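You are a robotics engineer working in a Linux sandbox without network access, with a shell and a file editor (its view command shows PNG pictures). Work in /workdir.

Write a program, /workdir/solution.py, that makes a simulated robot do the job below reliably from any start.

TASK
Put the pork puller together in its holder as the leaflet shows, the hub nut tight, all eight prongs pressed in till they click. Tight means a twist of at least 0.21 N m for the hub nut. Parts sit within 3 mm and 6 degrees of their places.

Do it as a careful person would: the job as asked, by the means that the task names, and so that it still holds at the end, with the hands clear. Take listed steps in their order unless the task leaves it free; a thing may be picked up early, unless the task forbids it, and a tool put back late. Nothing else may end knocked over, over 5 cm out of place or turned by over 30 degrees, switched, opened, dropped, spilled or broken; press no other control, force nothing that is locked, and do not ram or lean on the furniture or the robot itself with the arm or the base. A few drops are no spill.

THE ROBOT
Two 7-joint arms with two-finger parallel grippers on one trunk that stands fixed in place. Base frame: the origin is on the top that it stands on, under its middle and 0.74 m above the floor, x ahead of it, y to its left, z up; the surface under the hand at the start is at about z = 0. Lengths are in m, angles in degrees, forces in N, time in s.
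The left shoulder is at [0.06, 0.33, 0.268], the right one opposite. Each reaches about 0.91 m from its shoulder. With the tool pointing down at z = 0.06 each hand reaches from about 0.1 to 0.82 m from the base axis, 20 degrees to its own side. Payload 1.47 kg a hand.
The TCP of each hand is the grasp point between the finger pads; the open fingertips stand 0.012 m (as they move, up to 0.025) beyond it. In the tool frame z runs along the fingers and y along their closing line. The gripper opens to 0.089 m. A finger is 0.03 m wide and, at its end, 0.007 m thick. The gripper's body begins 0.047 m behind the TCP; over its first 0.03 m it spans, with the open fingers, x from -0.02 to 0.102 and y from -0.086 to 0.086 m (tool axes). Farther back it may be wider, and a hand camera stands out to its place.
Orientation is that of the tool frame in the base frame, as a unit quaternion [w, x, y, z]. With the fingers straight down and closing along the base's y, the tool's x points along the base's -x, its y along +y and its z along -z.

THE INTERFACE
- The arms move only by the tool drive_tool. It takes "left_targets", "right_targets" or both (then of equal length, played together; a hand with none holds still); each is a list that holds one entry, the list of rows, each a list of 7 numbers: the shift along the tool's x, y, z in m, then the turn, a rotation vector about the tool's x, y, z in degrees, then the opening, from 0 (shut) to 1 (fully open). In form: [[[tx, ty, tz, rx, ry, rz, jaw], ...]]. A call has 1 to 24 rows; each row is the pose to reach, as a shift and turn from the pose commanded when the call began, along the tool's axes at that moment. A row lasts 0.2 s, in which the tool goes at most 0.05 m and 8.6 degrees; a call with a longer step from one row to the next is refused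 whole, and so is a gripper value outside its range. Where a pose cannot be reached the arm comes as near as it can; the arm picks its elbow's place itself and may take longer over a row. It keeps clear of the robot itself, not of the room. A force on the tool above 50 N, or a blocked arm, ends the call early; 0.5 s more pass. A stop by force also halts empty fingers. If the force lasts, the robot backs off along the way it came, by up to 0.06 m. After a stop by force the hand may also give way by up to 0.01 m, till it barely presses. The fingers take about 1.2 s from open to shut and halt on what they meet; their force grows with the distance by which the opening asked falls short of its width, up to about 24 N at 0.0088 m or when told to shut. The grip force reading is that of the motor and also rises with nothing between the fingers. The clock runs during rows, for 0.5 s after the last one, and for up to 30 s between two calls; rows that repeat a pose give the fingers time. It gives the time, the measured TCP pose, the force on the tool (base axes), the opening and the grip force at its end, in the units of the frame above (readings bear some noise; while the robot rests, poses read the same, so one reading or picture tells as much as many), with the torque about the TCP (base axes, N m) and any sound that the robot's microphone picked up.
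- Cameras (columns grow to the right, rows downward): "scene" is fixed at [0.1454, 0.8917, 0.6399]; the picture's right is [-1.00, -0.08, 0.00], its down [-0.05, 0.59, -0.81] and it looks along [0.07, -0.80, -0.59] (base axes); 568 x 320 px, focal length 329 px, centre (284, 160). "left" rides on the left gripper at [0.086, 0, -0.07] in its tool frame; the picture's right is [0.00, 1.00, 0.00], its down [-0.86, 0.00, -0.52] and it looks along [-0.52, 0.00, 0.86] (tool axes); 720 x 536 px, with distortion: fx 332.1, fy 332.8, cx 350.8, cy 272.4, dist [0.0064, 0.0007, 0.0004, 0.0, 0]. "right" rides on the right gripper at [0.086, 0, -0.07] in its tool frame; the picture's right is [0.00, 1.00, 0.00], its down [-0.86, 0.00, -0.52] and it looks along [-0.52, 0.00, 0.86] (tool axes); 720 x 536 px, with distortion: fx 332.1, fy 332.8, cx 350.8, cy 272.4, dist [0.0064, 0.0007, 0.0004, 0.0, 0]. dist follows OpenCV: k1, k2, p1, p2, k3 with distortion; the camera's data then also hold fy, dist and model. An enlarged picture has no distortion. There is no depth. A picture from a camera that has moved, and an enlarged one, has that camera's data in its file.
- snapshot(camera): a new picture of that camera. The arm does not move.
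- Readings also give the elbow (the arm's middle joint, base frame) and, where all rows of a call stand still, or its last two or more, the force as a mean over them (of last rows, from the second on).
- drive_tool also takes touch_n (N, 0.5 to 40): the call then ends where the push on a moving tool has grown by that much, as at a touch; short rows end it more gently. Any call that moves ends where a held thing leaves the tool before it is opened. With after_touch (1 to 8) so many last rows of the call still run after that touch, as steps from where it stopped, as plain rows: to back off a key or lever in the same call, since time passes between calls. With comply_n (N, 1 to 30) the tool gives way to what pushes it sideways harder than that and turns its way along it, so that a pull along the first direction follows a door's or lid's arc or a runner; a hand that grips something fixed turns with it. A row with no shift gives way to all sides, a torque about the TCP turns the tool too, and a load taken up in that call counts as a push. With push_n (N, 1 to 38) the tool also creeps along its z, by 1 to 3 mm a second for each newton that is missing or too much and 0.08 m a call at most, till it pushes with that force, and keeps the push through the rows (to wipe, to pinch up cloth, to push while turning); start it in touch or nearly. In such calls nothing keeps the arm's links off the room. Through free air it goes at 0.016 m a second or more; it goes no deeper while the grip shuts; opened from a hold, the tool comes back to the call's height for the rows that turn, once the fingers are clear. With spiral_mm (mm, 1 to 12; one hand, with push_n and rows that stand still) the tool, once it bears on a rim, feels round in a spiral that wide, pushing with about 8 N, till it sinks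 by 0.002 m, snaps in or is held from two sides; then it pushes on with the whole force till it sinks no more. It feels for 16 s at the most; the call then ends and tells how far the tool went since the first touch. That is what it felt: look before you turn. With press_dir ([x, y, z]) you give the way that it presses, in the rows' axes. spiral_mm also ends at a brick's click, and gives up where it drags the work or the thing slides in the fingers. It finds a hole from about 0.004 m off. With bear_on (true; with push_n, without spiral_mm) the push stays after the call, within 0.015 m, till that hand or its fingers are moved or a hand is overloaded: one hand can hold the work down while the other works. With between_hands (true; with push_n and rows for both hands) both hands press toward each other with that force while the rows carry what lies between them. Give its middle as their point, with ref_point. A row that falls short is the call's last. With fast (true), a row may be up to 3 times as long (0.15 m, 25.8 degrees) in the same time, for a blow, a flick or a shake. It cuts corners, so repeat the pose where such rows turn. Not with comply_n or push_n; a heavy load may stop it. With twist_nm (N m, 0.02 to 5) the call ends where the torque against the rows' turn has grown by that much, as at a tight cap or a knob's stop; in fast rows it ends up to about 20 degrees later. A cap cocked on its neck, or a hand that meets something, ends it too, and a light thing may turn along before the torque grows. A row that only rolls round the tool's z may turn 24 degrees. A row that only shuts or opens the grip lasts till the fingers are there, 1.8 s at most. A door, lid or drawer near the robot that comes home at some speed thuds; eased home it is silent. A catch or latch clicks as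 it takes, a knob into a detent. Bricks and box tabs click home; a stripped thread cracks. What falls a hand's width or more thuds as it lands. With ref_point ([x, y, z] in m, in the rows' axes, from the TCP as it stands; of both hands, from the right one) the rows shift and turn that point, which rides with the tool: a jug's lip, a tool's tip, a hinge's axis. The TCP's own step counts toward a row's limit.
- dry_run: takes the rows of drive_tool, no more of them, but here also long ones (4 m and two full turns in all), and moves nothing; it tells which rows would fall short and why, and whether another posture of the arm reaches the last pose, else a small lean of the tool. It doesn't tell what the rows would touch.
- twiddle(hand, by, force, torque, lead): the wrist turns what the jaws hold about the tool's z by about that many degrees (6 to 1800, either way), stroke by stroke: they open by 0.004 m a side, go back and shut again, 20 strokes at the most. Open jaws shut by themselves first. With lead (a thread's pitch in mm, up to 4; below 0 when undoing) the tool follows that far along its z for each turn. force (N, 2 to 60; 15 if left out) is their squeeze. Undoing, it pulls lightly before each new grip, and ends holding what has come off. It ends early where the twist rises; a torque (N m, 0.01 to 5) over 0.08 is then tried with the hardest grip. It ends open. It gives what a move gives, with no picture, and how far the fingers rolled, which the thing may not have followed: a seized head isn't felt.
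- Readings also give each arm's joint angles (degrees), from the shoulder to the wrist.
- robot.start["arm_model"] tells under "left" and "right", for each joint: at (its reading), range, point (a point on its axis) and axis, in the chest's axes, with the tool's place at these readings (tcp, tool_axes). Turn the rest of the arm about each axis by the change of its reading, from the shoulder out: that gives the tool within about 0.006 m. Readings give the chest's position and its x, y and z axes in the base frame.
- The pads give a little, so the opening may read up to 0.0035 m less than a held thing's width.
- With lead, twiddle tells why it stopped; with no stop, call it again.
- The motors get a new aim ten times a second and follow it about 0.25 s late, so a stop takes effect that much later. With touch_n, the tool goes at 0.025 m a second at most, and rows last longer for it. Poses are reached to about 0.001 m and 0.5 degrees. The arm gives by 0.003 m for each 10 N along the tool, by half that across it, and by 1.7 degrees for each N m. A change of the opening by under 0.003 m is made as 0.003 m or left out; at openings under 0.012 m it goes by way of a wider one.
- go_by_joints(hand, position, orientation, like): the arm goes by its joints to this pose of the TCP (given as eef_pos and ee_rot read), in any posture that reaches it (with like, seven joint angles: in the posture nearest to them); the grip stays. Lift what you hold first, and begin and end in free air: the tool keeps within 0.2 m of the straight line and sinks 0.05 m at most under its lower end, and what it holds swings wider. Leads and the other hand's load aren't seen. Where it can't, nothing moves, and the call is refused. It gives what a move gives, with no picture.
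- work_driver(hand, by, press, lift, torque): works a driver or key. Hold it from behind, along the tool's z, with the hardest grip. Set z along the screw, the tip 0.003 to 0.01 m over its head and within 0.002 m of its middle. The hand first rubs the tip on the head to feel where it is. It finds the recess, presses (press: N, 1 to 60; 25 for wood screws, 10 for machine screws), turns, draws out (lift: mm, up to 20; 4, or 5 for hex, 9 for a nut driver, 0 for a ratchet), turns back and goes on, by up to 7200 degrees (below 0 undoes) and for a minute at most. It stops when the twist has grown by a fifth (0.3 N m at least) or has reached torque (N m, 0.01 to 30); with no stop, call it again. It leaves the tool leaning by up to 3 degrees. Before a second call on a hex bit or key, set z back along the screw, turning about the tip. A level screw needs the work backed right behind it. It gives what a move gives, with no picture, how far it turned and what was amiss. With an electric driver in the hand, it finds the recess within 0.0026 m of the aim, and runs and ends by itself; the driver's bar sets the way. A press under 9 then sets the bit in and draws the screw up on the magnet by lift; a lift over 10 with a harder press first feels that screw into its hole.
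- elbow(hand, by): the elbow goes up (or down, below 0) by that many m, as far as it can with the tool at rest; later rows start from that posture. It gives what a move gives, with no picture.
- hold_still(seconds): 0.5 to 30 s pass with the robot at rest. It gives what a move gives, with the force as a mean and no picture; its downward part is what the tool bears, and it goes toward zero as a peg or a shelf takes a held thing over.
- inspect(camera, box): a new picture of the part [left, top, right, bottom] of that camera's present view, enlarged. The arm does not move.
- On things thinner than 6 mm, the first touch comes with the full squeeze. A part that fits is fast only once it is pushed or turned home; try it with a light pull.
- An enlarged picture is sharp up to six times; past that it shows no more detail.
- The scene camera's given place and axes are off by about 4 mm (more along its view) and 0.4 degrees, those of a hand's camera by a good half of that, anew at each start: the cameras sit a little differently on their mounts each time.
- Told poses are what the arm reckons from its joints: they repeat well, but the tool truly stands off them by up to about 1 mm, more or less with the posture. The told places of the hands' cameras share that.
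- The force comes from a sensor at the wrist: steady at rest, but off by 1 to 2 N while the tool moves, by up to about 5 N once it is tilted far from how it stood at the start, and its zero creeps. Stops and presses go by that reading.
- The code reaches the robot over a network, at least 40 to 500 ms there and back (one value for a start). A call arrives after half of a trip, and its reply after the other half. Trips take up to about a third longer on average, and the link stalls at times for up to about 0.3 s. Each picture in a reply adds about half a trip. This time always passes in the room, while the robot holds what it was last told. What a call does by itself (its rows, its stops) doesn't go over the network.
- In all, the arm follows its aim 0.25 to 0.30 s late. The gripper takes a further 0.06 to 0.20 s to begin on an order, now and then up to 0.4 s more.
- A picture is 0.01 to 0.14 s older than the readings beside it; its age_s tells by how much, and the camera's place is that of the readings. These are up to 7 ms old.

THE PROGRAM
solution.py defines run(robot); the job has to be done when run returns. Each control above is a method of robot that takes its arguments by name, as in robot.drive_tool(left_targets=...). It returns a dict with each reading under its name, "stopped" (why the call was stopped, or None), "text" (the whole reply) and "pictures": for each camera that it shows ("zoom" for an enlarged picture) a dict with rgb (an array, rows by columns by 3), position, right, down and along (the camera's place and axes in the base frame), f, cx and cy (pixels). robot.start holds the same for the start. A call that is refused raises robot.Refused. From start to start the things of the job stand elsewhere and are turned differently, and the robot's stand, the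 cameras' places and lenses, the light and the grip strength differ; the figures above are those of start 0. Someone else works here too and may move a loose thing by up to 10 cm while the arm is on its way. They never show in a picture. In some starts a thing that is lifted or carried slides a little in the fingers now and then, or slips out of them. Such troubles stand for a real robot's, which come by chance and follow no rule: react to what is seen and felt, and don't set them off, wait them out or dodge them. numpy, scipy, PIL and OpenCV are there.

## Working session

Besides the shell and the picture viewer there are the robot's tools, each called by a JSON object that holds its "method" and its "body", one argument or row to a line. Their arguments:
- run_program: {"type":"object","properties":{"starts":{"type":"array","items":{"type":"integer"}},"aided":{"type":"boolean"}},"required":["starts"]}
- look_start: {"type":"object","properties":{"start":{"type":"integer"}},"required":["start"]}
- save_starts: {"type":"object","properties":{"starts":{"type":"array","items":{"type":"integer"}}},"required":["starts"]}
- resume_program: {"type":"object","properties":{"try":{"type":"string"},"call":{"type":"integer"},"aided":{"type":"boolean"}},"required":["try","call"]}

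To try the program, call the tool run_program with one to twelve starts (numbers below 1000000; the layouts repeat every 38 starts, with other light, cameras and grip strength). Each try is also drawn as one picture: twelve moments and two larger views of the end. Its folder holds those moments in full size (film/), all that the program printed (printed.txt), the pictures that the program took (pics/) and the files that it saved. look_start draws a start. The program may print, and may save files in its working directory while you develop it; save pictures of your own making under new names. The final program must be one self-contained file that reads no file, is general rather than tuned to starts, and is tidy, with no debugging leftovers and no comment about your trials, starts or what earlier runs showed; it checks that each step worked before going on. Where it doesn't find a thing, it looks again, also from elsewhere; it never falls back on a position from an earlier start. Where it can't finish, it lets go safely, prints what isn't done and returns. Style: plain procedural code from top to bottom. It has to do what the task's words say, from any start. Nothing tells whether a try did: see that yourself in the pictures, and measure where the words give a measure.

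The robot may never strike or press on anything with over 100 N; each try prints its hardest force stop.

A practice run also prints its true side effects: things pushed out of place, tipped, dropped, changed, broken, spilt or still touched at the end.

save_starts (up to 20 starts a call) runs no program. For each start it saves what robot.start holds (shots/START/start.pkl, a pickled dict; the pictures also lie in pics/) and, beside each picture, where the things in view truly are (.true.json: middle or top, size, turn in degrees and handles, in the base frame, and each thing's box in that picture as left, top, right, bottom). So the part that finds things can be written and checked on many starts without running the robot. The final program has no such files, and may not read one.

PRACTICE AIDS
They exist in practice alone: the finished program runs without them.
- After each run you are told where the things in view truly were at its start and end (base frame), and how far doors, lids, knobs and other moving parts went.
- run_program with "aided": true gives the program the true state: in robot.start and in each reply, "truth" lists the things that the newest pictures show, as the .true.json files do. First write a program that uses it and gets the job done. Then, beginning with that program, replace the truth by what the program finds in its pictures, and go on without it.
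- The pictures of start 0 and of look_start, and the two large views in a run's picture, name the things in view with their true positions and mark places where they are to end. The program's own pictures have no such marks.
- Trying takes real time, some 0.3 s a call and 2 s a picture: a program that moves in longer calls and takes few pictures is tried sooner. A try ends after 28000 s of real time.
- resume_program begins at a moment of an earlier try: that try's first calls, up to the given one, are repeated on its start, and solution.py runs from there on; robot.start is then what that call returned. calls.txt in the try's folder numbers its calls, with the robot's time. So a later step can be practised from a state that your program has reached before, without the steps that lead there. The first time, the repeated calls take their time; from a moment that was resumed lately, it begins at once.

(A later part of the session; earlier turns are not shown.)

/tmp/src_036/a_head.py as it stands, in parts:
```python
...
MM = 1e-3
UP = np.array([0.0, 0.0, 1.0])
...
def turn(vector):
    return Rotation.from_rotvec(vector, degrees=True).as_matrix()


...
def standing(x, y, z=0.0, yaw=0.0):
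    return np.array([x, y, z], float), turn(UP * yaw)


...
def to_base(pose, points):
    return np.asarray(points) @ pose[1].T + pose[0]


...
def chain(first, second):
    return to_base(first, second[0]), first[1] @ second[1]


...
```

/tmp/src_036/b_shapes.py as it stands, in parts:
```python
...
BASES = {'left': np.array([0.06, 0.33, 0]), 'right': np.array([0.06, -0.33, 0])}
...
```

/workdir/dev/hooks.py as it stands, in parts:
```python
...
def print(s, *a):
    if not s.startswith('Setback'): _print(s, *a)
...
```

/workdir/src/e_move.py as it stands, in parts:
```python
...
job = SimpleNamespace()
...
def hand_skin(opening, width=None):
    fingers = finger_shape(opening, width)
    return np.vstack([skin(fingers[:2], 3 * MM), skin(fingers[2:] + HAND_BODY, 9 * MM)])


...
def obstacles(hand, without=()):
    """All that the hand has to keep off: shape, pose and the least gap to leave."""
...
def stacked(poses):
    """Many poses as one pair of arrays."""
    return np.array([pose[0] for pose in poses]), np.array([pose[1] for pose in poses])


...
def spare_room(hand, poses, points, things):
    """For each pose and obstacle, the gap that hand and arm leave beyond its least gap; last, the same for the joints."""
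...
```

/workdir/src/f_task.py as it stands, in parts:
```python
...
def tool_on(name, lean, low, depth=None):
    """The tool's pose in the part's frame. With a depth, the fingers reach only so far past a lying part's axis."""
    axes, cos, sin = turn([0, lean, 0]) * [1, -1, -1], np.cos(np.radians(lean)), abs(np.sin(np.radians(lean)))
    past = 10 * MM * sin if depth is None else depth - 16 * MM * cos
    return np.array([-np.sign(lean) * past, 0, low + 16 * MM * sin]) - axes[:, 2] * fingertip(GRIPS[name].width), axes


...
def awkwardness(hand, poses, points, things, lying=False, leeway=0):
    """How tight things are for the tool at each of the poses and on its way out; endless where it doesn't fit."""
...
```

```bash
cd /workdir; python3 dev/grips.py 037 'prong . aside' | sort -k3,3 -k6,6n -k8,8n | cut -c1-170; python3 dev/grips.py 037 'long prong . seat' | sort -k6,6 -k8,8 | cut -c1-170
```

```text
187 1670 long  aside lean -92 at 4 tilt 2 z 29.3 o [12.0] err 0.33 0.82 -0.2 sw 0 | (aside ok)
155 1524 long  aside lean -92 at 67 tilt 2 z 41.7 o [12.0, 19.1] err -0.71 -1.1 -0.44 sw -0 | (aside ok)
187 1376 long  aside lean -90 at 39 tilt 30 z 23.8 o [] err 2.26 0.73 0.57 sw  | (aside ok)
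153 1728 long  aside lean -88 at 42 tilt 2 z 29.0 o [12.0] err -0.17 0.92 -0. sw -0 | (aside ok)
155 1567 long  aside lean -88 at 42 tilt 2 z 29.2 o [12.0] err -0.78 -0.24 -0.26 sw 0 |  no way to put in long prong 2@1596
155 1599 long  aside lean -88 at 42 tilt 2 z 28.6 o [12.4] err -0.6 -0.77 -0.23 sw 0 | (aside ok)
155 1627 long  aside lean -88 at 42 tilt 2 z 28.5 o [12.4] err 0.02 -0.45 -0.25 sw 0 |  no way to put in long prong 2@1655
155 1658 long  aside lean -88 at 42 tilt 2 z 28.2 o [12.0] err -0.07 -0.66 -0.25 sw -0 | (aside ok)
155 1686 long  aside lean -88 at 42 tilt 2 z 29.2 o [12.4] err 0.06 -0.48 -0.26 sw 0 |  no way to put in long prong 2@1720
187 1410 long  aside lean -88 at 42 tilt 2 z 28.4 o [12.5] err -0.82 1.49 -0.5 sw -1 |  no way to put in long prong 2@1439
187 1442 long  aside lean -88 at 42 tilt 2 z 29.0 o [12.0] err 0.12 0.31 0.04 sw 0 | (aside ok)
187 1466 long  aside lean -88 at 42 tilt 2 z 29.1 o [12.0] err 0.45 1.11 0.02 sw 0 |  no way to put in long prong 2@1490
187 1493 long  aside lean -88 at 42 tilt 2 z 29.1 o [12.0] err 0.51 0.83 0.05 sw 0 | (aside ok)
187 1519 long  aside lean -88 at 42 tilt 2 z 29.4 o [12.0] err 0.24 0.82 0.09 sw 0 |  no way to put in long prong 2@1543
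187 1546 long  aside lean -88 at 42 tilt 2 z 29.5 o [12.0] err 1.06 0.64 0.05 sw -0 | (aside ok)
187 1571 long  aside lean -88 at 42 tilt 2 z 29.9 o [12.0] err 0.7 1.13 0.13 sw 0 |  no way to put in long prong 2@1598
155 1504 long  aside lean -74 at 8 tilt 15 z 116.4 o [] err  sw  |  long prong 2 lies other way round@1513
179 1653 long  aside lean 88 at 70 tilt 2 z 28.7 o [12.5] err -0.11 1.3 -0.18 sw -0 | (aside ok)
158 1896 long  aside lean 88 at 77 tilt 2 z 29.3 o [12.4, 12.1] err 1.18 0.03 -0.24 sw 0 | (aside ok)
158 1407 long  aside lean 92 at -3 tilt 2 z 40.9 o [12.1] err 0.97 -0.08 -0.2 sw -0 | (aside ok)
166 1428 long  aside lean 92 at -3 tilt 2 z 29.2 o [12.0, 19.2] err 0.79 -2.01 -0.03 sw 0 | (aside ok)
186 1566 long  aside lean 92 at 74 tilt 2 z 28.9 o [12.4] err 0.11 -0.44 -0.12 sw 0 | (aside ok)
153 1522 long  aside lean 135 at 55 tilt 45 z 32.6 o [12.5, 12.0, 18.7] err -0.57 -0.46 0.33 sw 0 | (aside ok)
158 727 short aside lean -106 at -5 tilt 6 z 181.2 o [8.7, 18.9] err 0.42 0.09 -0.64 sw 3 | (aside ok)
161 549 short aside lean -106 at 23 tilt 15 z 44.5 o [12.0, 19.2] err 0.76 0.45 0.5 sw 0 | (aside ok)
161 1240 short aside lean -90 at 28 tilt 15 z 40.3 o [] err 2.2 0.37 -0.68 sw  | (aside ok)
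172 515 short aside lean -90 at 28 tilt 30 z 28.8 o [] err 4.33 -3.39 2.23 sw  | (aside ok)
179 1090 short aside lean -90 at 28 tilt 30 z 41.8 o [] err 0.51 0.34 -0.03 sw  | (aside ok)
158 869 short aside lean -88 at 28 tilt 2 z 28.4 o [12.4, 0.0] err 0.32 -4.94 -0.48 sw 1 |  short prong 2 slipped out of fingers@892
161 785 short aside lean -88 at 28 tilt 2 z 28.8 o [12.5] err 0.58 0.84 0.03 sw 0 | (aside ok)
161 819 short aside lean -88 at 28 tilt 2 z 29.5 o [12.0] err 0.03 0.45 -0.04 sw -0 |  no way to put in short prong 1@849
166 714 short aside lean -74 at -6 tilt 16 z 166.9 o [8.9] err 1.38 -2.03 0.22 sw -0 | (aside ok)
182 928 short aside lean -74 at -6 tilt 16 z 30.8 o [8.8, 0.0] err 0.96 0.47 -0.44 sw -0 |  short prong 3 slipped out of fingers@966
161 909 short aside lean -74 at 8 tilt 30 z 49.1 o [12.5] err 0.18 -1.19 -0.32 sw -0 | (aside ok)
158 1040 short aside lean 88 at 42 tilt 2 z 27.9 o [12.4, 0.0] err 1.59 0.19 1.15 sw 0 |  short prong 3 slipped out of fingers@1080
166 1009 short aside lean 88 at 56 tilt 3 z 40.8 o [12.4] err 0.62 0.05 0.09 sw -0 | (aside ok)
166 541 short aside lean 88 at 56 tilt 1 z 41.3 o [12.0] err 1.07 -1.43 0.08 sw -0 | (aside ok)
158 783 short aside lean 92 at 24 tilt 2 z 28.8 o [12.4] err -0.25 -0.27 0.04 sw -0 |  no way to put in short prong 2@815
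155 776 short aside lean 92 at 31 tilt 2 z 28.5 o [12.0] err -0.85 -0.12 -0.62 sw -0 | (aside ok)
155 834 short aside lean 92 at 31 tilt 2 z 28.9 o [12.4, 12.0] err -0.39 -0.73 -0.49 sw 0 |  no way to put in short prong 2@872
179 652 short aside lean 92 at 31 tilt 2 z 28.6 o [12.5, 12.0] err -0.46 1.41 -0.5 sw -0 | (aside ok)
166 1177 short aside lean 106 at -5 tilt 16 z 162.9 o [8.9] err 0.19 -2.43 0.37 sw 1 | (aside ok)
153 996 short aside lean 106 at 2 tilt 34 z 159.7 o [12.5, 0.0] err 0.25 0.98 -0.11 sw  |  short prong 4 slipped out of fingers@1040
179 763 short aside lean 106 at 16 tilt 7 z 40.6 o [12.5] err 0.22 -0.06 -0.53 sw -4 | (aside ok)
182 731 short aside lean 106 at 30 tilt 38 z 33.2 o [12.4] err 0.22 4.3 -1.15 sw -1 | (aside ok)
182 1139 short aside lean 106 at 44 tilt 16 z 30.7 o [12.4] err 2.02 0.09 0.89 sw -0 | (aside ok)
153 1141 short aside lean 120 at 15 tilt 29 z 30.9 o [0.0] err 0. -0.35 0.24 sw  |  short prong 4 slipped out of fingers@1163
153 1110 short aside lean 135 at 19 tilt 44 z 31.4 o [11.2] err 0.55 -2.48 -0.2 sw 3 |  no way to put in short prong 4@1138
153 1195 short aside lean 135 at 19 tilt 45 z 30.6 o [12.0] err 0.21 -1.72 -0.09 sw 1 | (aside ok)
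153 1071 short aside lean 135 at 26 tilt 45 z 29.5 o [12.5, 12.0] err 0.18 -1.54 -0.23 sw 3 | (aside ok)
153 1613 long  seat lean -72 at 39 tilt 18 z 185.9 o [] err  sw  |  left hand did not get where it was sent@1618
153 1630 long  seat lean -72 at 39 tilt 18 z 196.3 o [] err  sw  |  left hand did not get where it was sent@1635
153 1768 long  seat lean -72 at 39 tilt 18 z 31.2 o [12.5, 12.0] err 0.81 0.98 -0.12 sw -0,0 | OK
158 1694 long  seat lean -72 at 39 tilt 18 z 31.5 o [12.4] err 1. -0.7 -0.07 sw -0 |  long prong 3 cannot be put in as it is held@1735
158 1738 long  seat lean -72 at 39 tilt 18 z 31.0 o [12.1, 12.4, 12.1] err 2.25 -1.48 -0.19 sw 0,0 | OK
179 1396 long  seat lean -72 at 39 tilt 18 z 30.7 o [12.0] err 0.12 0.79 -0.08 sw 0,-0 | OK
179 1693 long  seat lean -72 at 39 tilt 18 z 31.4 o [12.5] err 0.26 0.33 -0.24 sw 0,-0 | OK
182 1400 long  seat lean -72 at 39 tilt 18 z 30.9 o [12.0] err 0.8 0.56 0.04 sw 0,0 | OK
182 1514 long  seat lean -72 at 39 tilt 18 z 30.8 o [12.0] err 22.6 33.08 -0.39 sw 0,0,6 |  long prong 2 does not go in@1649
182 1658 long  seat lean -72 at 39 tilt 18 z 30.9 o [12.4, 12.0, 0.0] err 12.09 250.21 -171.17 sw -0,0,-0 |  long prong 2 slipped out of fingers@1781
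182 2000 long  seat lean -72 at 59 tilt 18 z 30.9 o [12.0] err 0.68 0.1 -0.08 sw 39 |  left hand did not get where it was sent@2036
187 1706 long  seat lean -72 at 59 tilt 18 z 99.9 o [] err  sw  |  fingers did not close on long prong 3@1726
187 1729 long  seat lean -72 at 59 tilt 18 z 31.1 o [12.0, 11.5] err -0.3 0.96 -0.28 sw -0,-0 |  long prong 3 slipped out of fingers@1761
158 1949 long  seat lean -84 at 60 tilt 6 z 29.0 o [12.1] err 0.04 1.18 -0.05 sw 0,2 | OK
153 1586 long  seat lean 45 at 35 tilt 45 z 156.2 o [] err  sw  |  right hand did not get where it was sent@1599
186 1438 long  seat lean 45 at 35 tilt 31 z 36.9 o [12.4] err 1.42 -0.7 0.75 sw 0,-0 | OK
153 1622 long  seat lean 60 at 38 tilt 30 z 188.9 o [] err  sw  |  left hand did not get where it was sent@1627
158 1454 long  seat lean 60 at 38 tilt 30 z 32.3 o [12.1] err 0.16 0.53 -0.28 sw -0,0 | OK
166 1475 long  seat lean 60 at 38 tilt 30 z 32.4 o [12.0] err 1.3 -1.98 -0.13 sw -0,0 | OK
182 1827 long  seat lean 60 at 38 tilt 30 z 31.5 o [0.0] err -24.16 274.36 -170.3 sw  |  long prong 2 slipped out of fingers@1851
182 1906 long  seat lean 60 at 38 tilt 30 z 31.3 o [0.0] err -19.79 284.62 -170.31 sw  |  long prong 2 slipped out of fingers@1932
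186 1312 long  seat lean 60 at 38 tilt 29 z 32.6 o [12.4] err 1.05 -0.07 0.28 sw -0,0 | OK
186 1615 long  seat lean 60 at 38 tilt 30 z 32.1 o [12.1] err 0.82 -0.3 -0.1 sw 0,-0 | OK
158 1343 long  seat lean 60 at 58 tilt 28 z 56.9 o [12.4, 0.0] err 0.98 2.14 0.3 sw 0 |  long prong 1 slipped out of fingers@1374
179 1831 long  seat lean 60 at 58 tilt 30 z 41.7 o [12.5] err 0.21 2.2 0.23 sw 0,-0 | OK
```

```bash
cd /workdir; cat dev/ed.py; cat dev/p1.py; cat dev/lost.py | head -40; cat dev/lib.py | head -40; sed -n 1,288p src/d_find.py
```

```text
def sub(path, old, new, count=1):
    s=open(path).read(); assert old in s, (path, old[:60]); open(path,'w').write(s.replace(old,new,count))
def between(path, a, b, new):
    s=open(path).read(); i=s.index(a); j=s.index(b,i) if b else len(s); open(path,'w').write(s[:i]+new+s[j:])
A,B,C,D,E,F=['/workdir/src/'+n+'.py' for n in ('a_head','b_shapes','c_fit','d_find','e_move','f_task')]; H='/workdir/dev/hooks.py'
exec(open('/workdir/dev/lost.py').read())
import re
h=open('/workdir/dev/hooks.py').read(); exec(h[h.index('def plan_text'):h.index('def log_plan')])
def cases(prefix):
    for d in sorted(glob.glob(f'/workdir/runs/{prefix}*')):
        L=open(d+'/log.txt').read().split('\n'); found=None
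        for l in L:
            m=re.search(r'truth found (.*): mine-true \[(.*?)\]',l)
            if m and np.linalg.norm(np.array(m.group(2).split(),float))<6: found=m.group(1); bad=False
            elif m: found=None
            if found and 'SETBACK no way' in l: bad=True
            if found and 'truth gripped' in l: found=None
            m=re.search(r'=== (.*) state(\d+)',l)
            if m and found==m.group(1) and bad:
                yield d.split('/')[-1],found,pickle.load(open(f'{d}/state{int(m.group(2)):02d}.pkl','rb'))[1]; found=None
if __name__=='__main__':
  for run,name,st in cases(sys.argv[1]):
    vars(job).update(st); job.mishaps=[]; t=time.time(); out=''
    for seat in (seat_of(name),None):
        P=grip_plans(name,seat); out+=f' | {len(P)} '+(plan_text(name,P[0]) if P else '')
    print(run[9:],name[0]+name[-1],(ends_of(name,job.poses[name]).mean(0)/MM).astype(int),out,f'{time.time()-t:.0f}s',flush=True)
exec(open('/workdir/dev/showfit.py').read().split("if __name__")[0])
for f in ('e_move','f_task'): exec(open(f'/workdir/src/{f}.py').read())
def log(s): print(s)
def show(p): return f"({p[0][0]*1e3:.1f} {p[0][1]*1e3:.1f} {p[0][2]*1e3:.1f} y{yaw_of(p):.1f} t{tilt_of(p):.1f})"
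def case(run,state,first,count=6):
    d=glob.glob(f'/workdir/runs/{run}*')[0]; vars(job).update(pickle.load(open(f'{d}/state{state:02d}.pkl','rb'))[1])
    V=[loadview(d,i) for i in range(first,first+count)]
    for v in V: v.masks=colour_masks(v)
    return V
def search(run,n,quiet=False):
    d=glob.glob(f'/workdir/runs/{run}*')[0]; S=pickle.load(open(f'{d}/search{n:02d}.pkl','rb'))
    vars(job).update(pickle.load(open(sorted(glob.glob(f'{d}/state*.pkl'))[0],'rb'))[1]); job.poses=S['poses']; job.mishaps=[]
    V=[with_colours(loadview(d,i)) for i in S['views']]; name=S['name']
    T=[(np.array(t['centre'])/MM,t['tilt'],t['yaw']) for t in S['truth'] if t['name']==dict(shaft='drive shaft', guard='splash guard', sleeve='spacer sleeve', disc='prong disc', nut='hub nut').get(name,name[:-2])]
    print('##',run,n,name,T)
    return name,V,S
import sys,glob,pickle,json,time; sys.path.insert(0,'/workdir/dev')
from mont import mont
for f in ('a_head','b_shapes','c_fit','d_find'): exec(open(f'/workdir/src/{f}.py').read())
np.set_printoptions(precision=2,suppress=True,linewidth=170)
K={'left':np.r_[np.array([-1.6752,-0.6678,-1.3551])/1e3,[-0.2842,-0.146,0.0722]],'right':np.r_[np.array([-0.1986,-2.7372,0.0194])/1e3,[-0.1459,-0.141,-0.0315]]}
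def L(run,i):
    c=pickle.load(open(glob.glob(f'/workdir/runs/{run}*/v{i:03d}.pkl')[0],'rb'))
    A=np.array([c['right'],c['down'],c['along']]).T; U,_,V=np.linalg.svd(A); k=K[c['hand']]
    v=SimpleNamespace(rgb=c['rgb'],pose=chain((np.array(c['position']),U@V),(k[:3],turn(k[3:]))),focal=np.array([c['f']]*2),centre=np.array([c['cx'],c['cy']])-0.5,bulge=0,screens=[],tcp=(c['tcp'],c['R']))
    return prepare(v)
def overlay(v,bodies,gain=1):
    im=np.clip(v.rgb[...,::-1].astype(float)*gain,0,255).astype(np.uint8).copy()
    for shape,pose in bodies:
        P,n=visible_edges(v,shape,pose,[b for b in bodies if b[0] is not shape])
        if not len(P): continue
        px=project(v,P); o,c=edge_offsets(v,px,n,2)
        for (a,b),oo,cc in zip(px,o,c): cv2.circle(im,(int(a*16),int(b*16)),16,(0,255,0) if cc>0.4 and abs(oo)<1.2 else (255,0,255),-1,cv2.LINE_AA,4)
    return im
def fitdims(views,make,g0,gs,poses,ps,reaches=(14,10,7,5,4,3,2,2)):
    "make(g)->shape; poses per group of views"
    g0=np.array(g0,float); ng=len(g0); units=np.array([MM]*3+[1]*3)
    spread=np.r_[gs,np.tile(np.array(ps)*units,len(poses))]; x=np.zeros(len(spread))
    def place(x,i): return shifted(poses[i],x[ng+6*i:ng+6*i+6],(poses[i][0],np.eye(3)))
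    for reach in reaches:
        H=np.eye(len(x)); b=-x/np.maximum(spread,1e-12); rows=[];offs=[];cl=[]
        for i,grp in enumerate(views):
            for v in grp:
                P,n=visible_edges(v,make(g0+x[:ng]),place(x,i)); px=project(v,P); o,c=edge_offsets(v,px,n,reach)
                J=[]
                from scipy.spatial import cKDTree
                for k in range(len(x)):
                    y=x.copy(); y[k]+=spread[k]*1e-3
                    if k<ng:
                        eye=to_local(place(x,i),v.pose[0]); sp=min(4*MM,max(MM,7*length(place(x,i)[0]-v.pose[0])/v.focal[0]))
                        E=to_base(place(y,i),shape_edges(make(g0+y[:ng]),eye,sp)[:,:3]); d,j=cKDTree(E).query(P); Q=np.where((d<2e-5)[:,None],E[j],P)
                    else: Q=to_base(place(y,i),to_local(place(x,i),P))
                    J.append(((project(v,Q)-px)*n).sum(1)*1e3)
                rows.append(np.array(J).T);offs.append(o);cl.append(c)
        J=np.vstack(rows);o=np.hstack(offs);c=np.hstack(cl);st=np.zeros(len(x))
        for _ in range(8):

# ---------------------------------------------------------------- finding things by colour

def blank_out(mask, view, shape, pose):
    for solid in shape:
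        points = to_base(pose, skin([solid], 0.02))
        points = points[to_local(view.pose, points)[:, 2] > 0.25 * length(points - view.pose[0])]
        if len(points):
            cv2.fillConvexPoly(mask, cv2.convexHull(np.int32(project(view, points))), 0)


def colour_masks(view):
    """Masks of the table's green, the parts' colours, and of all that the robot leaves in sight."""
    logs = np.log(cv2.GaussianBlur(view.rgb.astype(np.float32), (0, 0), 1.0) + 4)
    red, blue = logs[..., 0] - logs[..., 1], logs[..., 2] - logs[..., 1]
    seen = np.ones(red.shape, np.uint8)
    seen[-20:] = 0
    for shape, pose in view.screens + TRUNK:
        blank_out(seen, view, shape, pose)
    greenish = (red + blue < -0.2) & (red < 0.03) & (blue > -0.55)
    table = (np.median(red[greenish]), np.median(blue[greenish])) if greenish.mean() > 0.05 else (-0.15, -0.23)
    red, blue = red - table[0], blue - table[1]
    masks = {'seen': cv2.erode(seen, np.ones((11, 11))) > 0,
             'green': (red + blue < 0.2) & (abs(red - blue) < 0.2),
             'red': (red > 0.4) & (blue > -0.1),
             'yellow': (red > 0.18) & (blue < -0.28)}
    masks['grey'] = ~(masks['green'] | masks['red'] | masks['yellow'])
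    return {colour: (mask & masks['seen']).astype(np.float32) for colour, mask in masks.items()}


CELL = 4 * MM
MAP = np.stack(np.meshgrid(np.arange(-0.2, 0.85, CELL), np.arange(-1, 1, CELL), [8 * MM], indexing='ij'), -1)[:, :, 0]


def table_map(views, height=0.0):
    """The views' colour masks laid on the table; green seen from anywhere beats what hides it from elsewhere."""
    layers = dict.fromkeys(views[0].masks, 0)
    for view in views:
        pixels = project(view, MAP + UP * height)
        for colour, mask in view.masks.items():
            layers[colour] = np.maximum(layers[colour], sample(mask, pixels) * in_picture(view, pixels))
    return {colour: layer if colour in ('green', 'seen') else layer * (1 - layers['green'])
            for colour, layer in layers.items()}


def footprint_guesses(layers, colour, reach_of, yaws):
    """The best few places and yaws for a patch of a colour with green around it.

    reach_of(x, y) tells how many mm a point of the thing's frame lies outside the patch (nan: no matter).
    """
    ticks = np.arange(-62, 63) * CELL
    offsets = np.stack(np.meshgrid(ticks, ticks, [0], indexing='ij'), -1)[:, :, 0]
    best, best_yaw = np.full(MAP.shape[:2], -1.0), np.zeros(MAP.shape[:2])
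    for yaw in yaws:
        local = offsets @ turn(UP * yaw) / MM
        reach = reach_of(local[..., 0], local[..., 1])
        patch, rim = (reach < -2) & (reach > -40), (reach > 4) & (reach < 24)
        score = (cv2.filter2D(layers[colour] - layers['green'], -1, patch / patch.sum())
                 + cv2.filter2D(layers['green'] - layers[colour], -1, rim / rim.sum()))
        best_yaw[score > best] = yaw
        best = np.maximum(best, score)
    guesses = []
    least = max(0.6, 0.75 * best.max())
    while len(guesses) < 3 and best.max() > least:
        cell = np.unravel_index(best.argmax(), best.shape)
        guesses.append((*MAP[cell][:2], best_yaw[cell]))
        best[length(MAP - MAP[cell]) < 0.06] = -1
    return guesses


def on_plane(view, pixel, height):
    way = view.pose[1] @ np.r_[(pixel - view.centre) / view.focal, 1]
    return view.pose[0] + way * (height - view.pose[0][2]) / min(way[2], -0.05)


def yellow_spots(view, height):
    """The middles of small yellow patches with table around them."""
    count, labels, _, middles = cv2.connectedComponentsWithStats(view.masks['yellow'].astype(np.uint8))
    spots = []
    for label in range(1, count):
        patch, spot = (labels == label).astype(np.uint8), on_plane(view, middles[label], height)
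        area = patch.sum() * (length(spot - view.pose[0]) / view.focal[0] / MM) ** 2
        rim = cv2.dilate(patch, np.ones((15, 15))) > cv2.dilate(patch, np.ones((7, 7)))
        if 200 < area < 3500 and view.masks['green'][rim].mean() > 0.3:
            spots.append(spot)
    return spots


def rough_poses(name, views):
    """Poses that the colours suggest for a thing, each with the range (mm, degrees) to search around it."""
    if name in ('sleeve', 'nut'):
        height = SHAPES[name][0]['outer'][-1, 1] * 0.6
        return [(standing(*spot[:2]), 8, 0) for view in views for spot in yellow_spots(view, height)]
    layers = table_map(views)
    if name in ('guard', 'disc'):
        colour, radius, yaws = ('red', 78, [0]) if name == 'guard' else ('grey', 68, [0, 30, 60])
        guesses = footprint_guesses(layers, colour, lambda x, y: np.hypot(x, y) - radius, [0])
        return [(standing(x, y, 0, yaw), 12, 15 * (name == 'disc')) for x, y, _ in guesses for yaw in yaws]
    if name == 'leaflet':
        guesses = footprint_guesses(layers, 'grey', lambda x, y: np.where(y < 40, np.maximum(abs(x) - 210, -y), np.nan),
                                    range(-135, -44, 3))
        return [(chain(standing(x, y, 0, yaw), (0 * UP, LEAFLET_LEAN)), 30, 4) for x, y, yaw in guesses]
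    half = SHAPES[name][0]['high'] / MM
    guesses = footprint_guesses(layers, 'grey', lambda x, y: np.maximum(abs(x) - half[0], abs(y) - half[1]),
                                range(0, 180, 5))
    return [(standing(x, y, 0, yaw + flip), 12, 6) for x, y, yaw in guesses for flip in (0, 180)]


def candidates(name, shape, views, others=()):
    """Poses of a thing that fit the views, with their merit, the best first."""
    found = []
    for pose, shift, spin in rough_poses(name, views):
        ranges = [shift, shift, 0, 0, 0, spin]
        counts = np.array([len(visible_edges(view, shape, pose, others)[0]) for view in views])
        fits = [fit([views[k]], shape, pose, ranges, ranges, others=others) for k in np.argsort(-counts)[:2]]
        weights = np.sort(counts)[::-1][:2] + 1
        merits = np.array([merit for _, merit in fits])
        found.append((fits[np.argmax(merits * weights)][0], merits @ weights / weights.sum()))
    return sorted(found, key=merit_of, reverse=True)


# ---------------------------------------------------------------- finding a part that may lie any way

COLOURS = {'guard': 'red', 'disc': 'grey', 'sleeve': 'yellow', 'nut': 'yellow'}
KEYED = ('shaft', 'disc')


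def ground_heights(others):
    """How high things reach over each cell of the map: all of them, and only those lower than the fitted guard."""
    heights, levels = np.zeros((2, *MAP.shape[:2])), np.arange(0.5, 220, 1.5) * MM
    for shape, pose in others:
        near = length((MAP - pose[0])[..., :2]) < 0.15
        columns = (MAP[near] * [1, 1, 0])[:, None] + levels[:, None] * UP
        for layer in heights[:1 + (pose[0][2] < 0.07)]:
            layer[near] = np.maximum(layer[near], (inside(shape, to_local(pose, columns), 0) * levels).max(1))
    return heights


def open_cells(place, radius, leaflet):
    """The cells around the place, but for those under the leaflet and the robot."""
    beside = to_local(standing(*leaflet[0], yaw_of(leaflet)), MAP)
    free = (length((MAP - place)[..., :2]) < radius) & (MAP[..., 0] > -0.05) & (MAP[..., 0] < 0.7)
    free &= (beside[..., 1] < 0) | (abs(beside[..., 0]) > 0.22)
    for base in (*BASES.values(), 0):
        free &= length(MAP - base) > 0.07
    return np.argwhere(free)


def tilt_step(name):
    """The step between tilts that moves the part's ends by about two cells."""
    return 90 / np.ceil(max(height_of(name) / 2, radius_of(name)) * np.pi / 4 / CELL)


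def attitudes(name):
    step, steepest = tilt_step(name), 45 if name in ('guard', 'disc') else 91 if name in COLOURS else 130
    return [turn(UP * azimuth) @ turn([0, -tilt, 0]) for tilt in np.arange(0, steepest, step)
            for azimuth in np.linspace(0, 360, int(360 * np.sin(np.radians(tilt)) / step) + 1, endpoint=False)]


def resting_places(points, ahead, cells, grounds):
    """Lets a part, given by points about its middle, down on the grounds at each cell.

    Returns its middles where it is then borne both ahead of the middle and behind it.
    """
    points, strides, middles = points[np.argsort(points[:, 2])], [MAP.shape[1], 1], []
    underside = points[np.unique(np.round(points[:, :2] / (2 * CELL)), axis=0, return_index=True)[1]]
    steps, front = np.round(underside[:, :2] / CELL).astype(int) @ strides, underside @ ahead > 0
    for ground in grounds:
        rises = ground.ravel()[(cells @ strides)[:, None] + steps] - underside[:, 2]
        steady = abs(rises[:, front].max(1) - rises[:, ~front].max(1)) < 6 * MM
        middles.append(np.c_[MAP[tuple(cells.T)][:, :2], rises.max(1)][steady])
    return np.unique(np.vstack(middles), axis=0)


def strange_edges(view, known):
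    """For eight directions, how clear an edge passes near each pixel, but for the edges of known things."""
    free = view.masks['seen'].copy()
    for name, pose in known.items():
        points, normals = visible_edges(view, SHAPES[name], pose)
        pixels, along = project(view, points), normals[:, ::-1] * [7, -7]
        cv2.polylines(free, np.int32(np.stack([pixels - along, pixels + along], 1)), False, 0, 7)
        if name in ('leaflet', 'shaft', *PRONGS):
            blank_out(free, view, SHAPES[name], pose)
    angles, near = np.arange(8) * np.pi / 4, cv2.getStructuringElement(cv2.MORPH_ELLIPSE, (9, 9))
    return np.array([cv2.dilate(np.float32(free * (view.field @ [-np.cos(a), -np.sin(a)])), near) for a in angles])


def half_outline(name):
    """Edge points of the part's round body, about its middle, on one side of it."""
    body = [solid for solid in SHAPES[name][:2] if 'outer' in solid and not solid['at'].any()]
    if name == 'shaft':
        body.append(turned([(7, 1.5), (7, 44.5)]))
    edges = shape_edges(body, np.array([9.0, 0, 0]), 3 * MM) - np.r_[0, 0, height_of(name) / 2, 0, 0, 0]
    edges = edges[(edges[:, 1] > 0) & ((abs(edges[:, 5]) > 0.5) | (edges[:, 0] > 3.5 * MM) | (name in COLOURS))]
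    return edges[np.linspace(0, len(edges) - 1, 30).astype(int)]


def outline_support(view, strange, colour, edges, middles, axis):
    """How well the view bears out both sides of a round part about each of the middles."""
    across, met = unit(np.cross(axis, view.pose[0] - middles)), []
    for side in (-1, 1):
        frames = np.stack([np.cross(across, axis), side * across, axis + 0 * across], 1)
        points = middles[:, None] + edges[:, :3] @ frames
        pixels = project(view, points)
        ways = project(view, points + edges[:, 3:] * MM @ frames) - pixels
        x, y = np.moveaxis(np.clip(pixels + 0.5, 0, np.array(view.rgb.shape[1::-1]) - 1).astype(int), -1, 0)
        bins = np.round(np.arctan2(ways[..., 1], ways[..., 0]) * 8 / np.pi).astype(int) % 8
        met.append(strange[bins, y, x] * in_picture(view, pixels))
        if colour:
            met[-1] += 0.4 * sample(view.masks[colour], project(view, middles[:, None] + 0.7 * edges[:, :3] @ frames))
    return (np.min(met, axis=0) + np.mean(met, axis=0)).mean(1) / 2


def best_two(merits):
    return np.sort(merits, axis=0)[-2:].mean(0)


def likely_poses(name, views, known, cells, grounds):
    """The few poses over the cells, standing, lying or leaning, in which the part best explains the views."""
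    half, edges = UP * height_of(name) / 2, half_outline(name)
    points, stranges = skin(SHAPES[name], 6 * MM) - half, [strange_edges(view, known) for view in views]
    found, poses = [], []
    for axes in attitudes(name):
        middles = resting_places(points @ axes.T, np.cross(axes[:, 1], UP), cells, grounds)
        if not len(middles):
            continue
        for stride, count in ((7, 150), (1, 10)):
            scores = best_two([outline_support(view, strange, COLOURS.get(name), edges[stride // 2::stride], middles, axes[:, 2])
                               for view, strange in zip(views, stranges)])
            best = np.argsort(-scores)[:count]
            middles, scores = middles[best], scores[best]
        found += [(score, (middle - axes @ half, axes)) for score, middle in zip(scores, middles)]
    for score, pose in sorted(found, key=lambda entry: -entry[0]):
        if len(poses) < 8 and all(length(ends_of(name, pose) - ends_of(name, other)).max() > 0.015 for other in poses):
            poses.append(pose)
            log(f'   lead {score:.2f} {show(pose)} axis {pose[1][:, 2]}')  #D
    return poses


def fit_roll(views, name, pose, others):
    """Finds how the shaft or the disc is turned about its own axis."""
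    rolled = [chain(pose, standing(0, 0, 0, roll)) for roll in range(-45, 45, 10)]
    return max((fit(views, SHAPES[name], start, [0.5, 0.5, 0, 0, 0, 5], [0, 0, 0, 0, 0, 5], start, others)
                for start in rolled), key=merit_of)


def laid_flat(name, pose):
    """The pose standing or lying on the bare table that is closest to the given one."""
    tilt = 0 if tilt_of(pose) < 45 else 94.2 if name == 'shaft' else 90
    axes = turn(unit(np.cross(UP, pose[1][:, 2])) * (tilt - tilt_of(pose))) @ pose[1]
    lowest = (skin(SHAPES[name], 4 * MM) @ axes[2]).min() if tilt else 0
    return np.r_[(ends_of(name, pose).mean(0) - axes[:, 2] * height_of(name) / 2)[:2], -lowest], axes


def evidence(view, name, pose, others):
    """How well the view bears out the part: by its colour, and by edges that do not run on past its ends."""
    here, before, behind = (fit([view], SHAPES[name], chain(pose, standing(0, 0, shift * height_of(name))),
                                [1, 1, 1, 0.5, 0.5, 0], others=others)[1] for shift in (0, -1.2, 1.2))
    if name in COLOURS:
        pixels = project(view, to_base(pose, skin(SHAPES[name], 4 * MM)))
        return here * min(3 * sample(view.masks[COLOURS[name]], pixels[None]).mean(), 1)
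    return here - max(min(before, behind) - 0.1, 0)


def at_rest(name, pose, others):
    """Tells whether the part is borne both ahead of its middle and behind it, and isn't sunk in the table."""
    points = to_base(pose, skin(SHAPES[name], 3 * MM))
    gaps = np.min([points[:, 2], *[distance(shape, to_local(place, points)) for shape, place in others]], axis=0)
    ahead = (points - ends_of(name, pose).mean(0)) @ turn(UP * heading(pose[1][:, 2]))[:, 0] > 0
    return max(abs(gaps[ahead].min()), abs(gaps[~ahead].min())) < 2.5 * MM


def fit_stray(name, guess, views, others):
    """Fits a part that may lie any way. Its merit is that in the two views that show it best."""
    shape, ranges = SHAPES[name], [5, 5, 8, 0.7 * tilt_step(name), 0.7 * tilt_step(name), 0]
    pose, merit = fit(views, shape, guess, ranges, ranges, (ends_of(name, guess).mean(0), guess[1]), others)
    flat = laid_flat(name, pose)
    points = to_base(flat, skin(shape, 4 * MM))
    if (length(ends_of(name, flat) - ends_of(name, pose)).max() < 10 * MM and abs(tilt_of(flat) - tilt_of(pose)) < 14
            and not any(inside(other, to_local(place, points), -2 * MM).any() for other, place in others)):
        ranges = [6, 6, 0, 0, 0, 4 * (tilt_of(flat) > 45)]
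        flat, flat_merit = fit(views, shape, flat, ranges, ranges, (ends_of(name, flat).mean(0), np.eye(3)), others)
        pose = flat if flat_merit > 0.75 * merit else pose
    if name in KEYED:
        pose, _ = fit_roll(views, name, pose, others)
    merits = [evidence(view, name, pose, others) for view in views]
    log(f'   stray {show(pose)} mid {ends_of(name, pose).mean(0) / MM} axis {pose[1][:, 2]} q {np.array(merits)}')  #D
    return pose, best_two(merits) * (1 if at_rest(name, pose, others) else 0.8)
```

```bash
cd /workdir; cat > dev/su.py <<'EOF'
exec(open('/workdir/dev/lost.py').read())
job.poses={}; job.mishaps=[]
name='short prong 1'; hand='left'
pts=hand_skin(0.032,0.012)
for lean in (45,52,60,68,-45,-52):
  for corner in (30,):
    slope=abs(np.radians(lean))
    tool=tool_on(name,lean,corner*MM-0.032*np.sin(slope),3.5*MM)
    print('lean',lean,'corner',corner)
    for r in (0.2,0.28,0.36,0.44,0.52):
        spot=BASES[hand]+[r,0,0]
        ups=[chain(standing(*spot,yaw),tool) for yaw in range(0,360,15)]
        c=awkwardness(hand,stacked(ups),pts,obstacles(hand))
        # lying, tip heading h, tool above
        lay=[chain((spot+UP*0.006,turn(UP*h)@turn([0,90,0])@turn(UP*s)),tool) for h in range(0,360,15) for s in (0,180)]
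        d=awkwardness(hand,stacked(lay),pts,obstacles(hand),True).reshape(-1,2).min(1)
        f=lambda c:''.join('.' if x==np.inf else str(min(int((x-8)/2),9)) if x>8 else '0' for x in c)
        print(f'  r{r} up {f(c)}  pick(heading 0..345) {f(d)}')
EOF
python3 dev/su.py
```

```text
lean 45 corner 30
  r0.2 up 00000000.........0000000  pick(heading 0..345) ........................
  r0.28 up 000000000.......00000000  pick(heading 0..345) ........................
  r0.36 up 00000000004...4000000000  pick(heading 0..345) ......555.......555.....
  r0.44 up ...00000004...40000000..  pick(heading 0..345) ....555455.....554555...
  r0.52 up .....000003...300000....  pick(heading 0..345) .....644445...544446....
lean 52 corner 30
  r0.2 up ........................  pick(heading 0..345) ........................
  r0.28 up ........................  pick(heading 0..345) ......555.......555.....
  r0.36 up ........................  pick(heading 0..345) .....555445...544555....
  r0.44 up ........................  pick(heading 0..345) ....5444444...4444445...
  r0.52 up ........................  pick(heading 0..345) .....443334...433344....
lean 60 corner 30
  r0.2 up ........................  pick(heading 0..345) ......54.........45.....
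  r0.28 up ........................  pick(heading 0..345) .....5544.......4455....
  r0.36 up ........................  pick(heading 0..345) ....5544434...4344455...
  r0.44 up ........................  pick(heading 0..345) ....5443333...3333445...
  r0.52 up ........................  pick(heading 0..345) .....433223...322334....
lean 68 corner 30
  r0.2 up ........................  pick(heading 0..345) .....54...........45....
  r0.28 up ........................  pick(heading 0..345) ....54433.......33445...
  r0.36 up ........................  pick(heading 0..345) ....5433224...4223345...
  r0.44 up ........................  pick(heading 0..345) ...54432224...42223445..
  r0.52 up ........................  pick(heading 0..345) ....73322135.53122337...
lean -45 corner 30
  r0.2 up ........................  pick(heading 0..345) 000000003.......30000000
  r0.28 up ........................  pick(heading 0..345) 0000000004.....400000000
  r0.36 up ...33334.........43333..  pick(heading 0..345) ..100000015...510000001.
  r0.44 up ..4333333.......3333334.  pick(heading 0..345) ....0000025...5200000...
  r0.52 up ..322222.........222223.  pick(heading 0..345) .....200015...510002....
lean -52 corner 30
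  r0.2 up ........................  pick(heading 0..345) 00000000.........0000000
  r0.28 up ........................  pick(heading 0..345) 000000000.......00000000
  r0.36 up ........................  pick(heading 0..345) 21000000015...5100000001
  r0.44 up ....44444.......44444...  pick(heading 0..345) ....0000014...4100000...
  r0.52 up ...43334.........43334..  pick(heading 0..345) .....100013...310001....
```

```bash
cd /workdir; cat > /tmp/t.py <<'EOF'
exec(open('/workdir/dev/lost.py').read())
job.poses={}; job.mishaps=[]
name='short prong 1'; hand='left'
pts=hand_skin(0.032,0.012)
for lean in (45,52,60,-45):
    slope=abs(np.radians(lean))
    tool=tool_on(name,lean,30*MM-0.032*np.sin(slope),3.5*MM)
    print(lean,tool[0]/MM,'x',tool[1][:,0],'z',tool[1][:,2], 'lowest',to_base(tool,pts)[:,2].min()/MM, pts[to_base(tool,pts)[:,2].argmin()]/MM)
    spot=BASES[hand]+[0.36,0,0]
    ups=[chain(standing(*spot,yaw),tool) for yaw in range(0,360,45)]
    print(spare_room(hand,stacked(ups),pts,obstacles(hand)).T/MM)
EOF
python3 /tmp/t.py
```

```text
45 [25.48  0.   36.35] x [ 0.71  0.   -0.71] z [-0.71 -0.   -0.71] lowest 7.372583002030475 [ 16.   -23.5   24.98]
[[  5.37   5.37   5.37   5.37   5.37   5.37   5.37   5.37]
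 [ 25.    25.    25.    25.    25.    25.    25.    25.  ]
 [ 25.    25.    25.    25.    25.    25.    25.    25.  ]
 [ 25.    25.    25.    25.    25.    25.    25.    25.  ]
 [ 25.    25.    25.    25.    25.    25.    25.    25.  ]
 [ 25.    25.    25.    12.33 -30.    12.33  25.    25.  ]]
52 [26.03  0.   32.77] x [ 0.62  0.   -0.79] z [-0.79 -0.   -0.62] lowest -10.543706078543034 [112. -15. -73.]
[[ -2.    -2.    -2.    -2.    -2.    -2.    -2.    -2.  ]
 [ 11.96  25.    25.    25.    25.    25.    25.    25.  ]
 [ 25.    25.    25.    25.    25.    25.    25.    25.  ]
 [ 25.    25.    25.    25.    25.    25.    25.    25.  ]
 [ 25.    25.    25.    25.    25.    25.    25.    25.  ]
 [ 25.    25.    25.    11.47 -30.    11.47  25.    25.  ]]
60 [26.13  0.   28.63] x [ 0.5   0.   -0.87] z [-0.87 -0.   -0.5 ] lowest -31.861934664685695 [112. -15. -73.]
[[ -2.    -2.    -2.    -2.    -2.    -2.    -2.    -2.  ]
 [ -7.64  25.    25.    25.    25.    25.    25.    25.  ]
 [ 25.    25.    25.    25.    25.    25.    25.    25.  ]
 [ 25.    25.    25.    25.    25.    25.    25.    25.  ]
 [ 25.    25.    25.    25.    25.    25.    25.    25.  ]
 [ 25.    25.    25.    11.59 -30.    11.59  25.    25.  ]]
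-45 [-25.48   0.    36.35] x [0.71 0.   0.71] z [ 0.71  0.   -0.71] lowest 7.372583002030475 [-16.   -23.5   24.98]
[[  5.37   5.37   5.37   5.37   5.37   5.37   5.37   5.37]
 [ 25.    25.    25.    25.    25.    25.    25.    25.  ]
 [ 25.    25.    25.    25.    25.    25.    25.    25.  ]
 [ 25.    25.    25.    25.    25.    25.    25.    25.  ]
 [ 25.    25.    25.    25.    25.    25.    25.    25.  ]
 [-30.     0.33   0.62  -1.83  -6.25  -1.83   0.62   0.33]]
```

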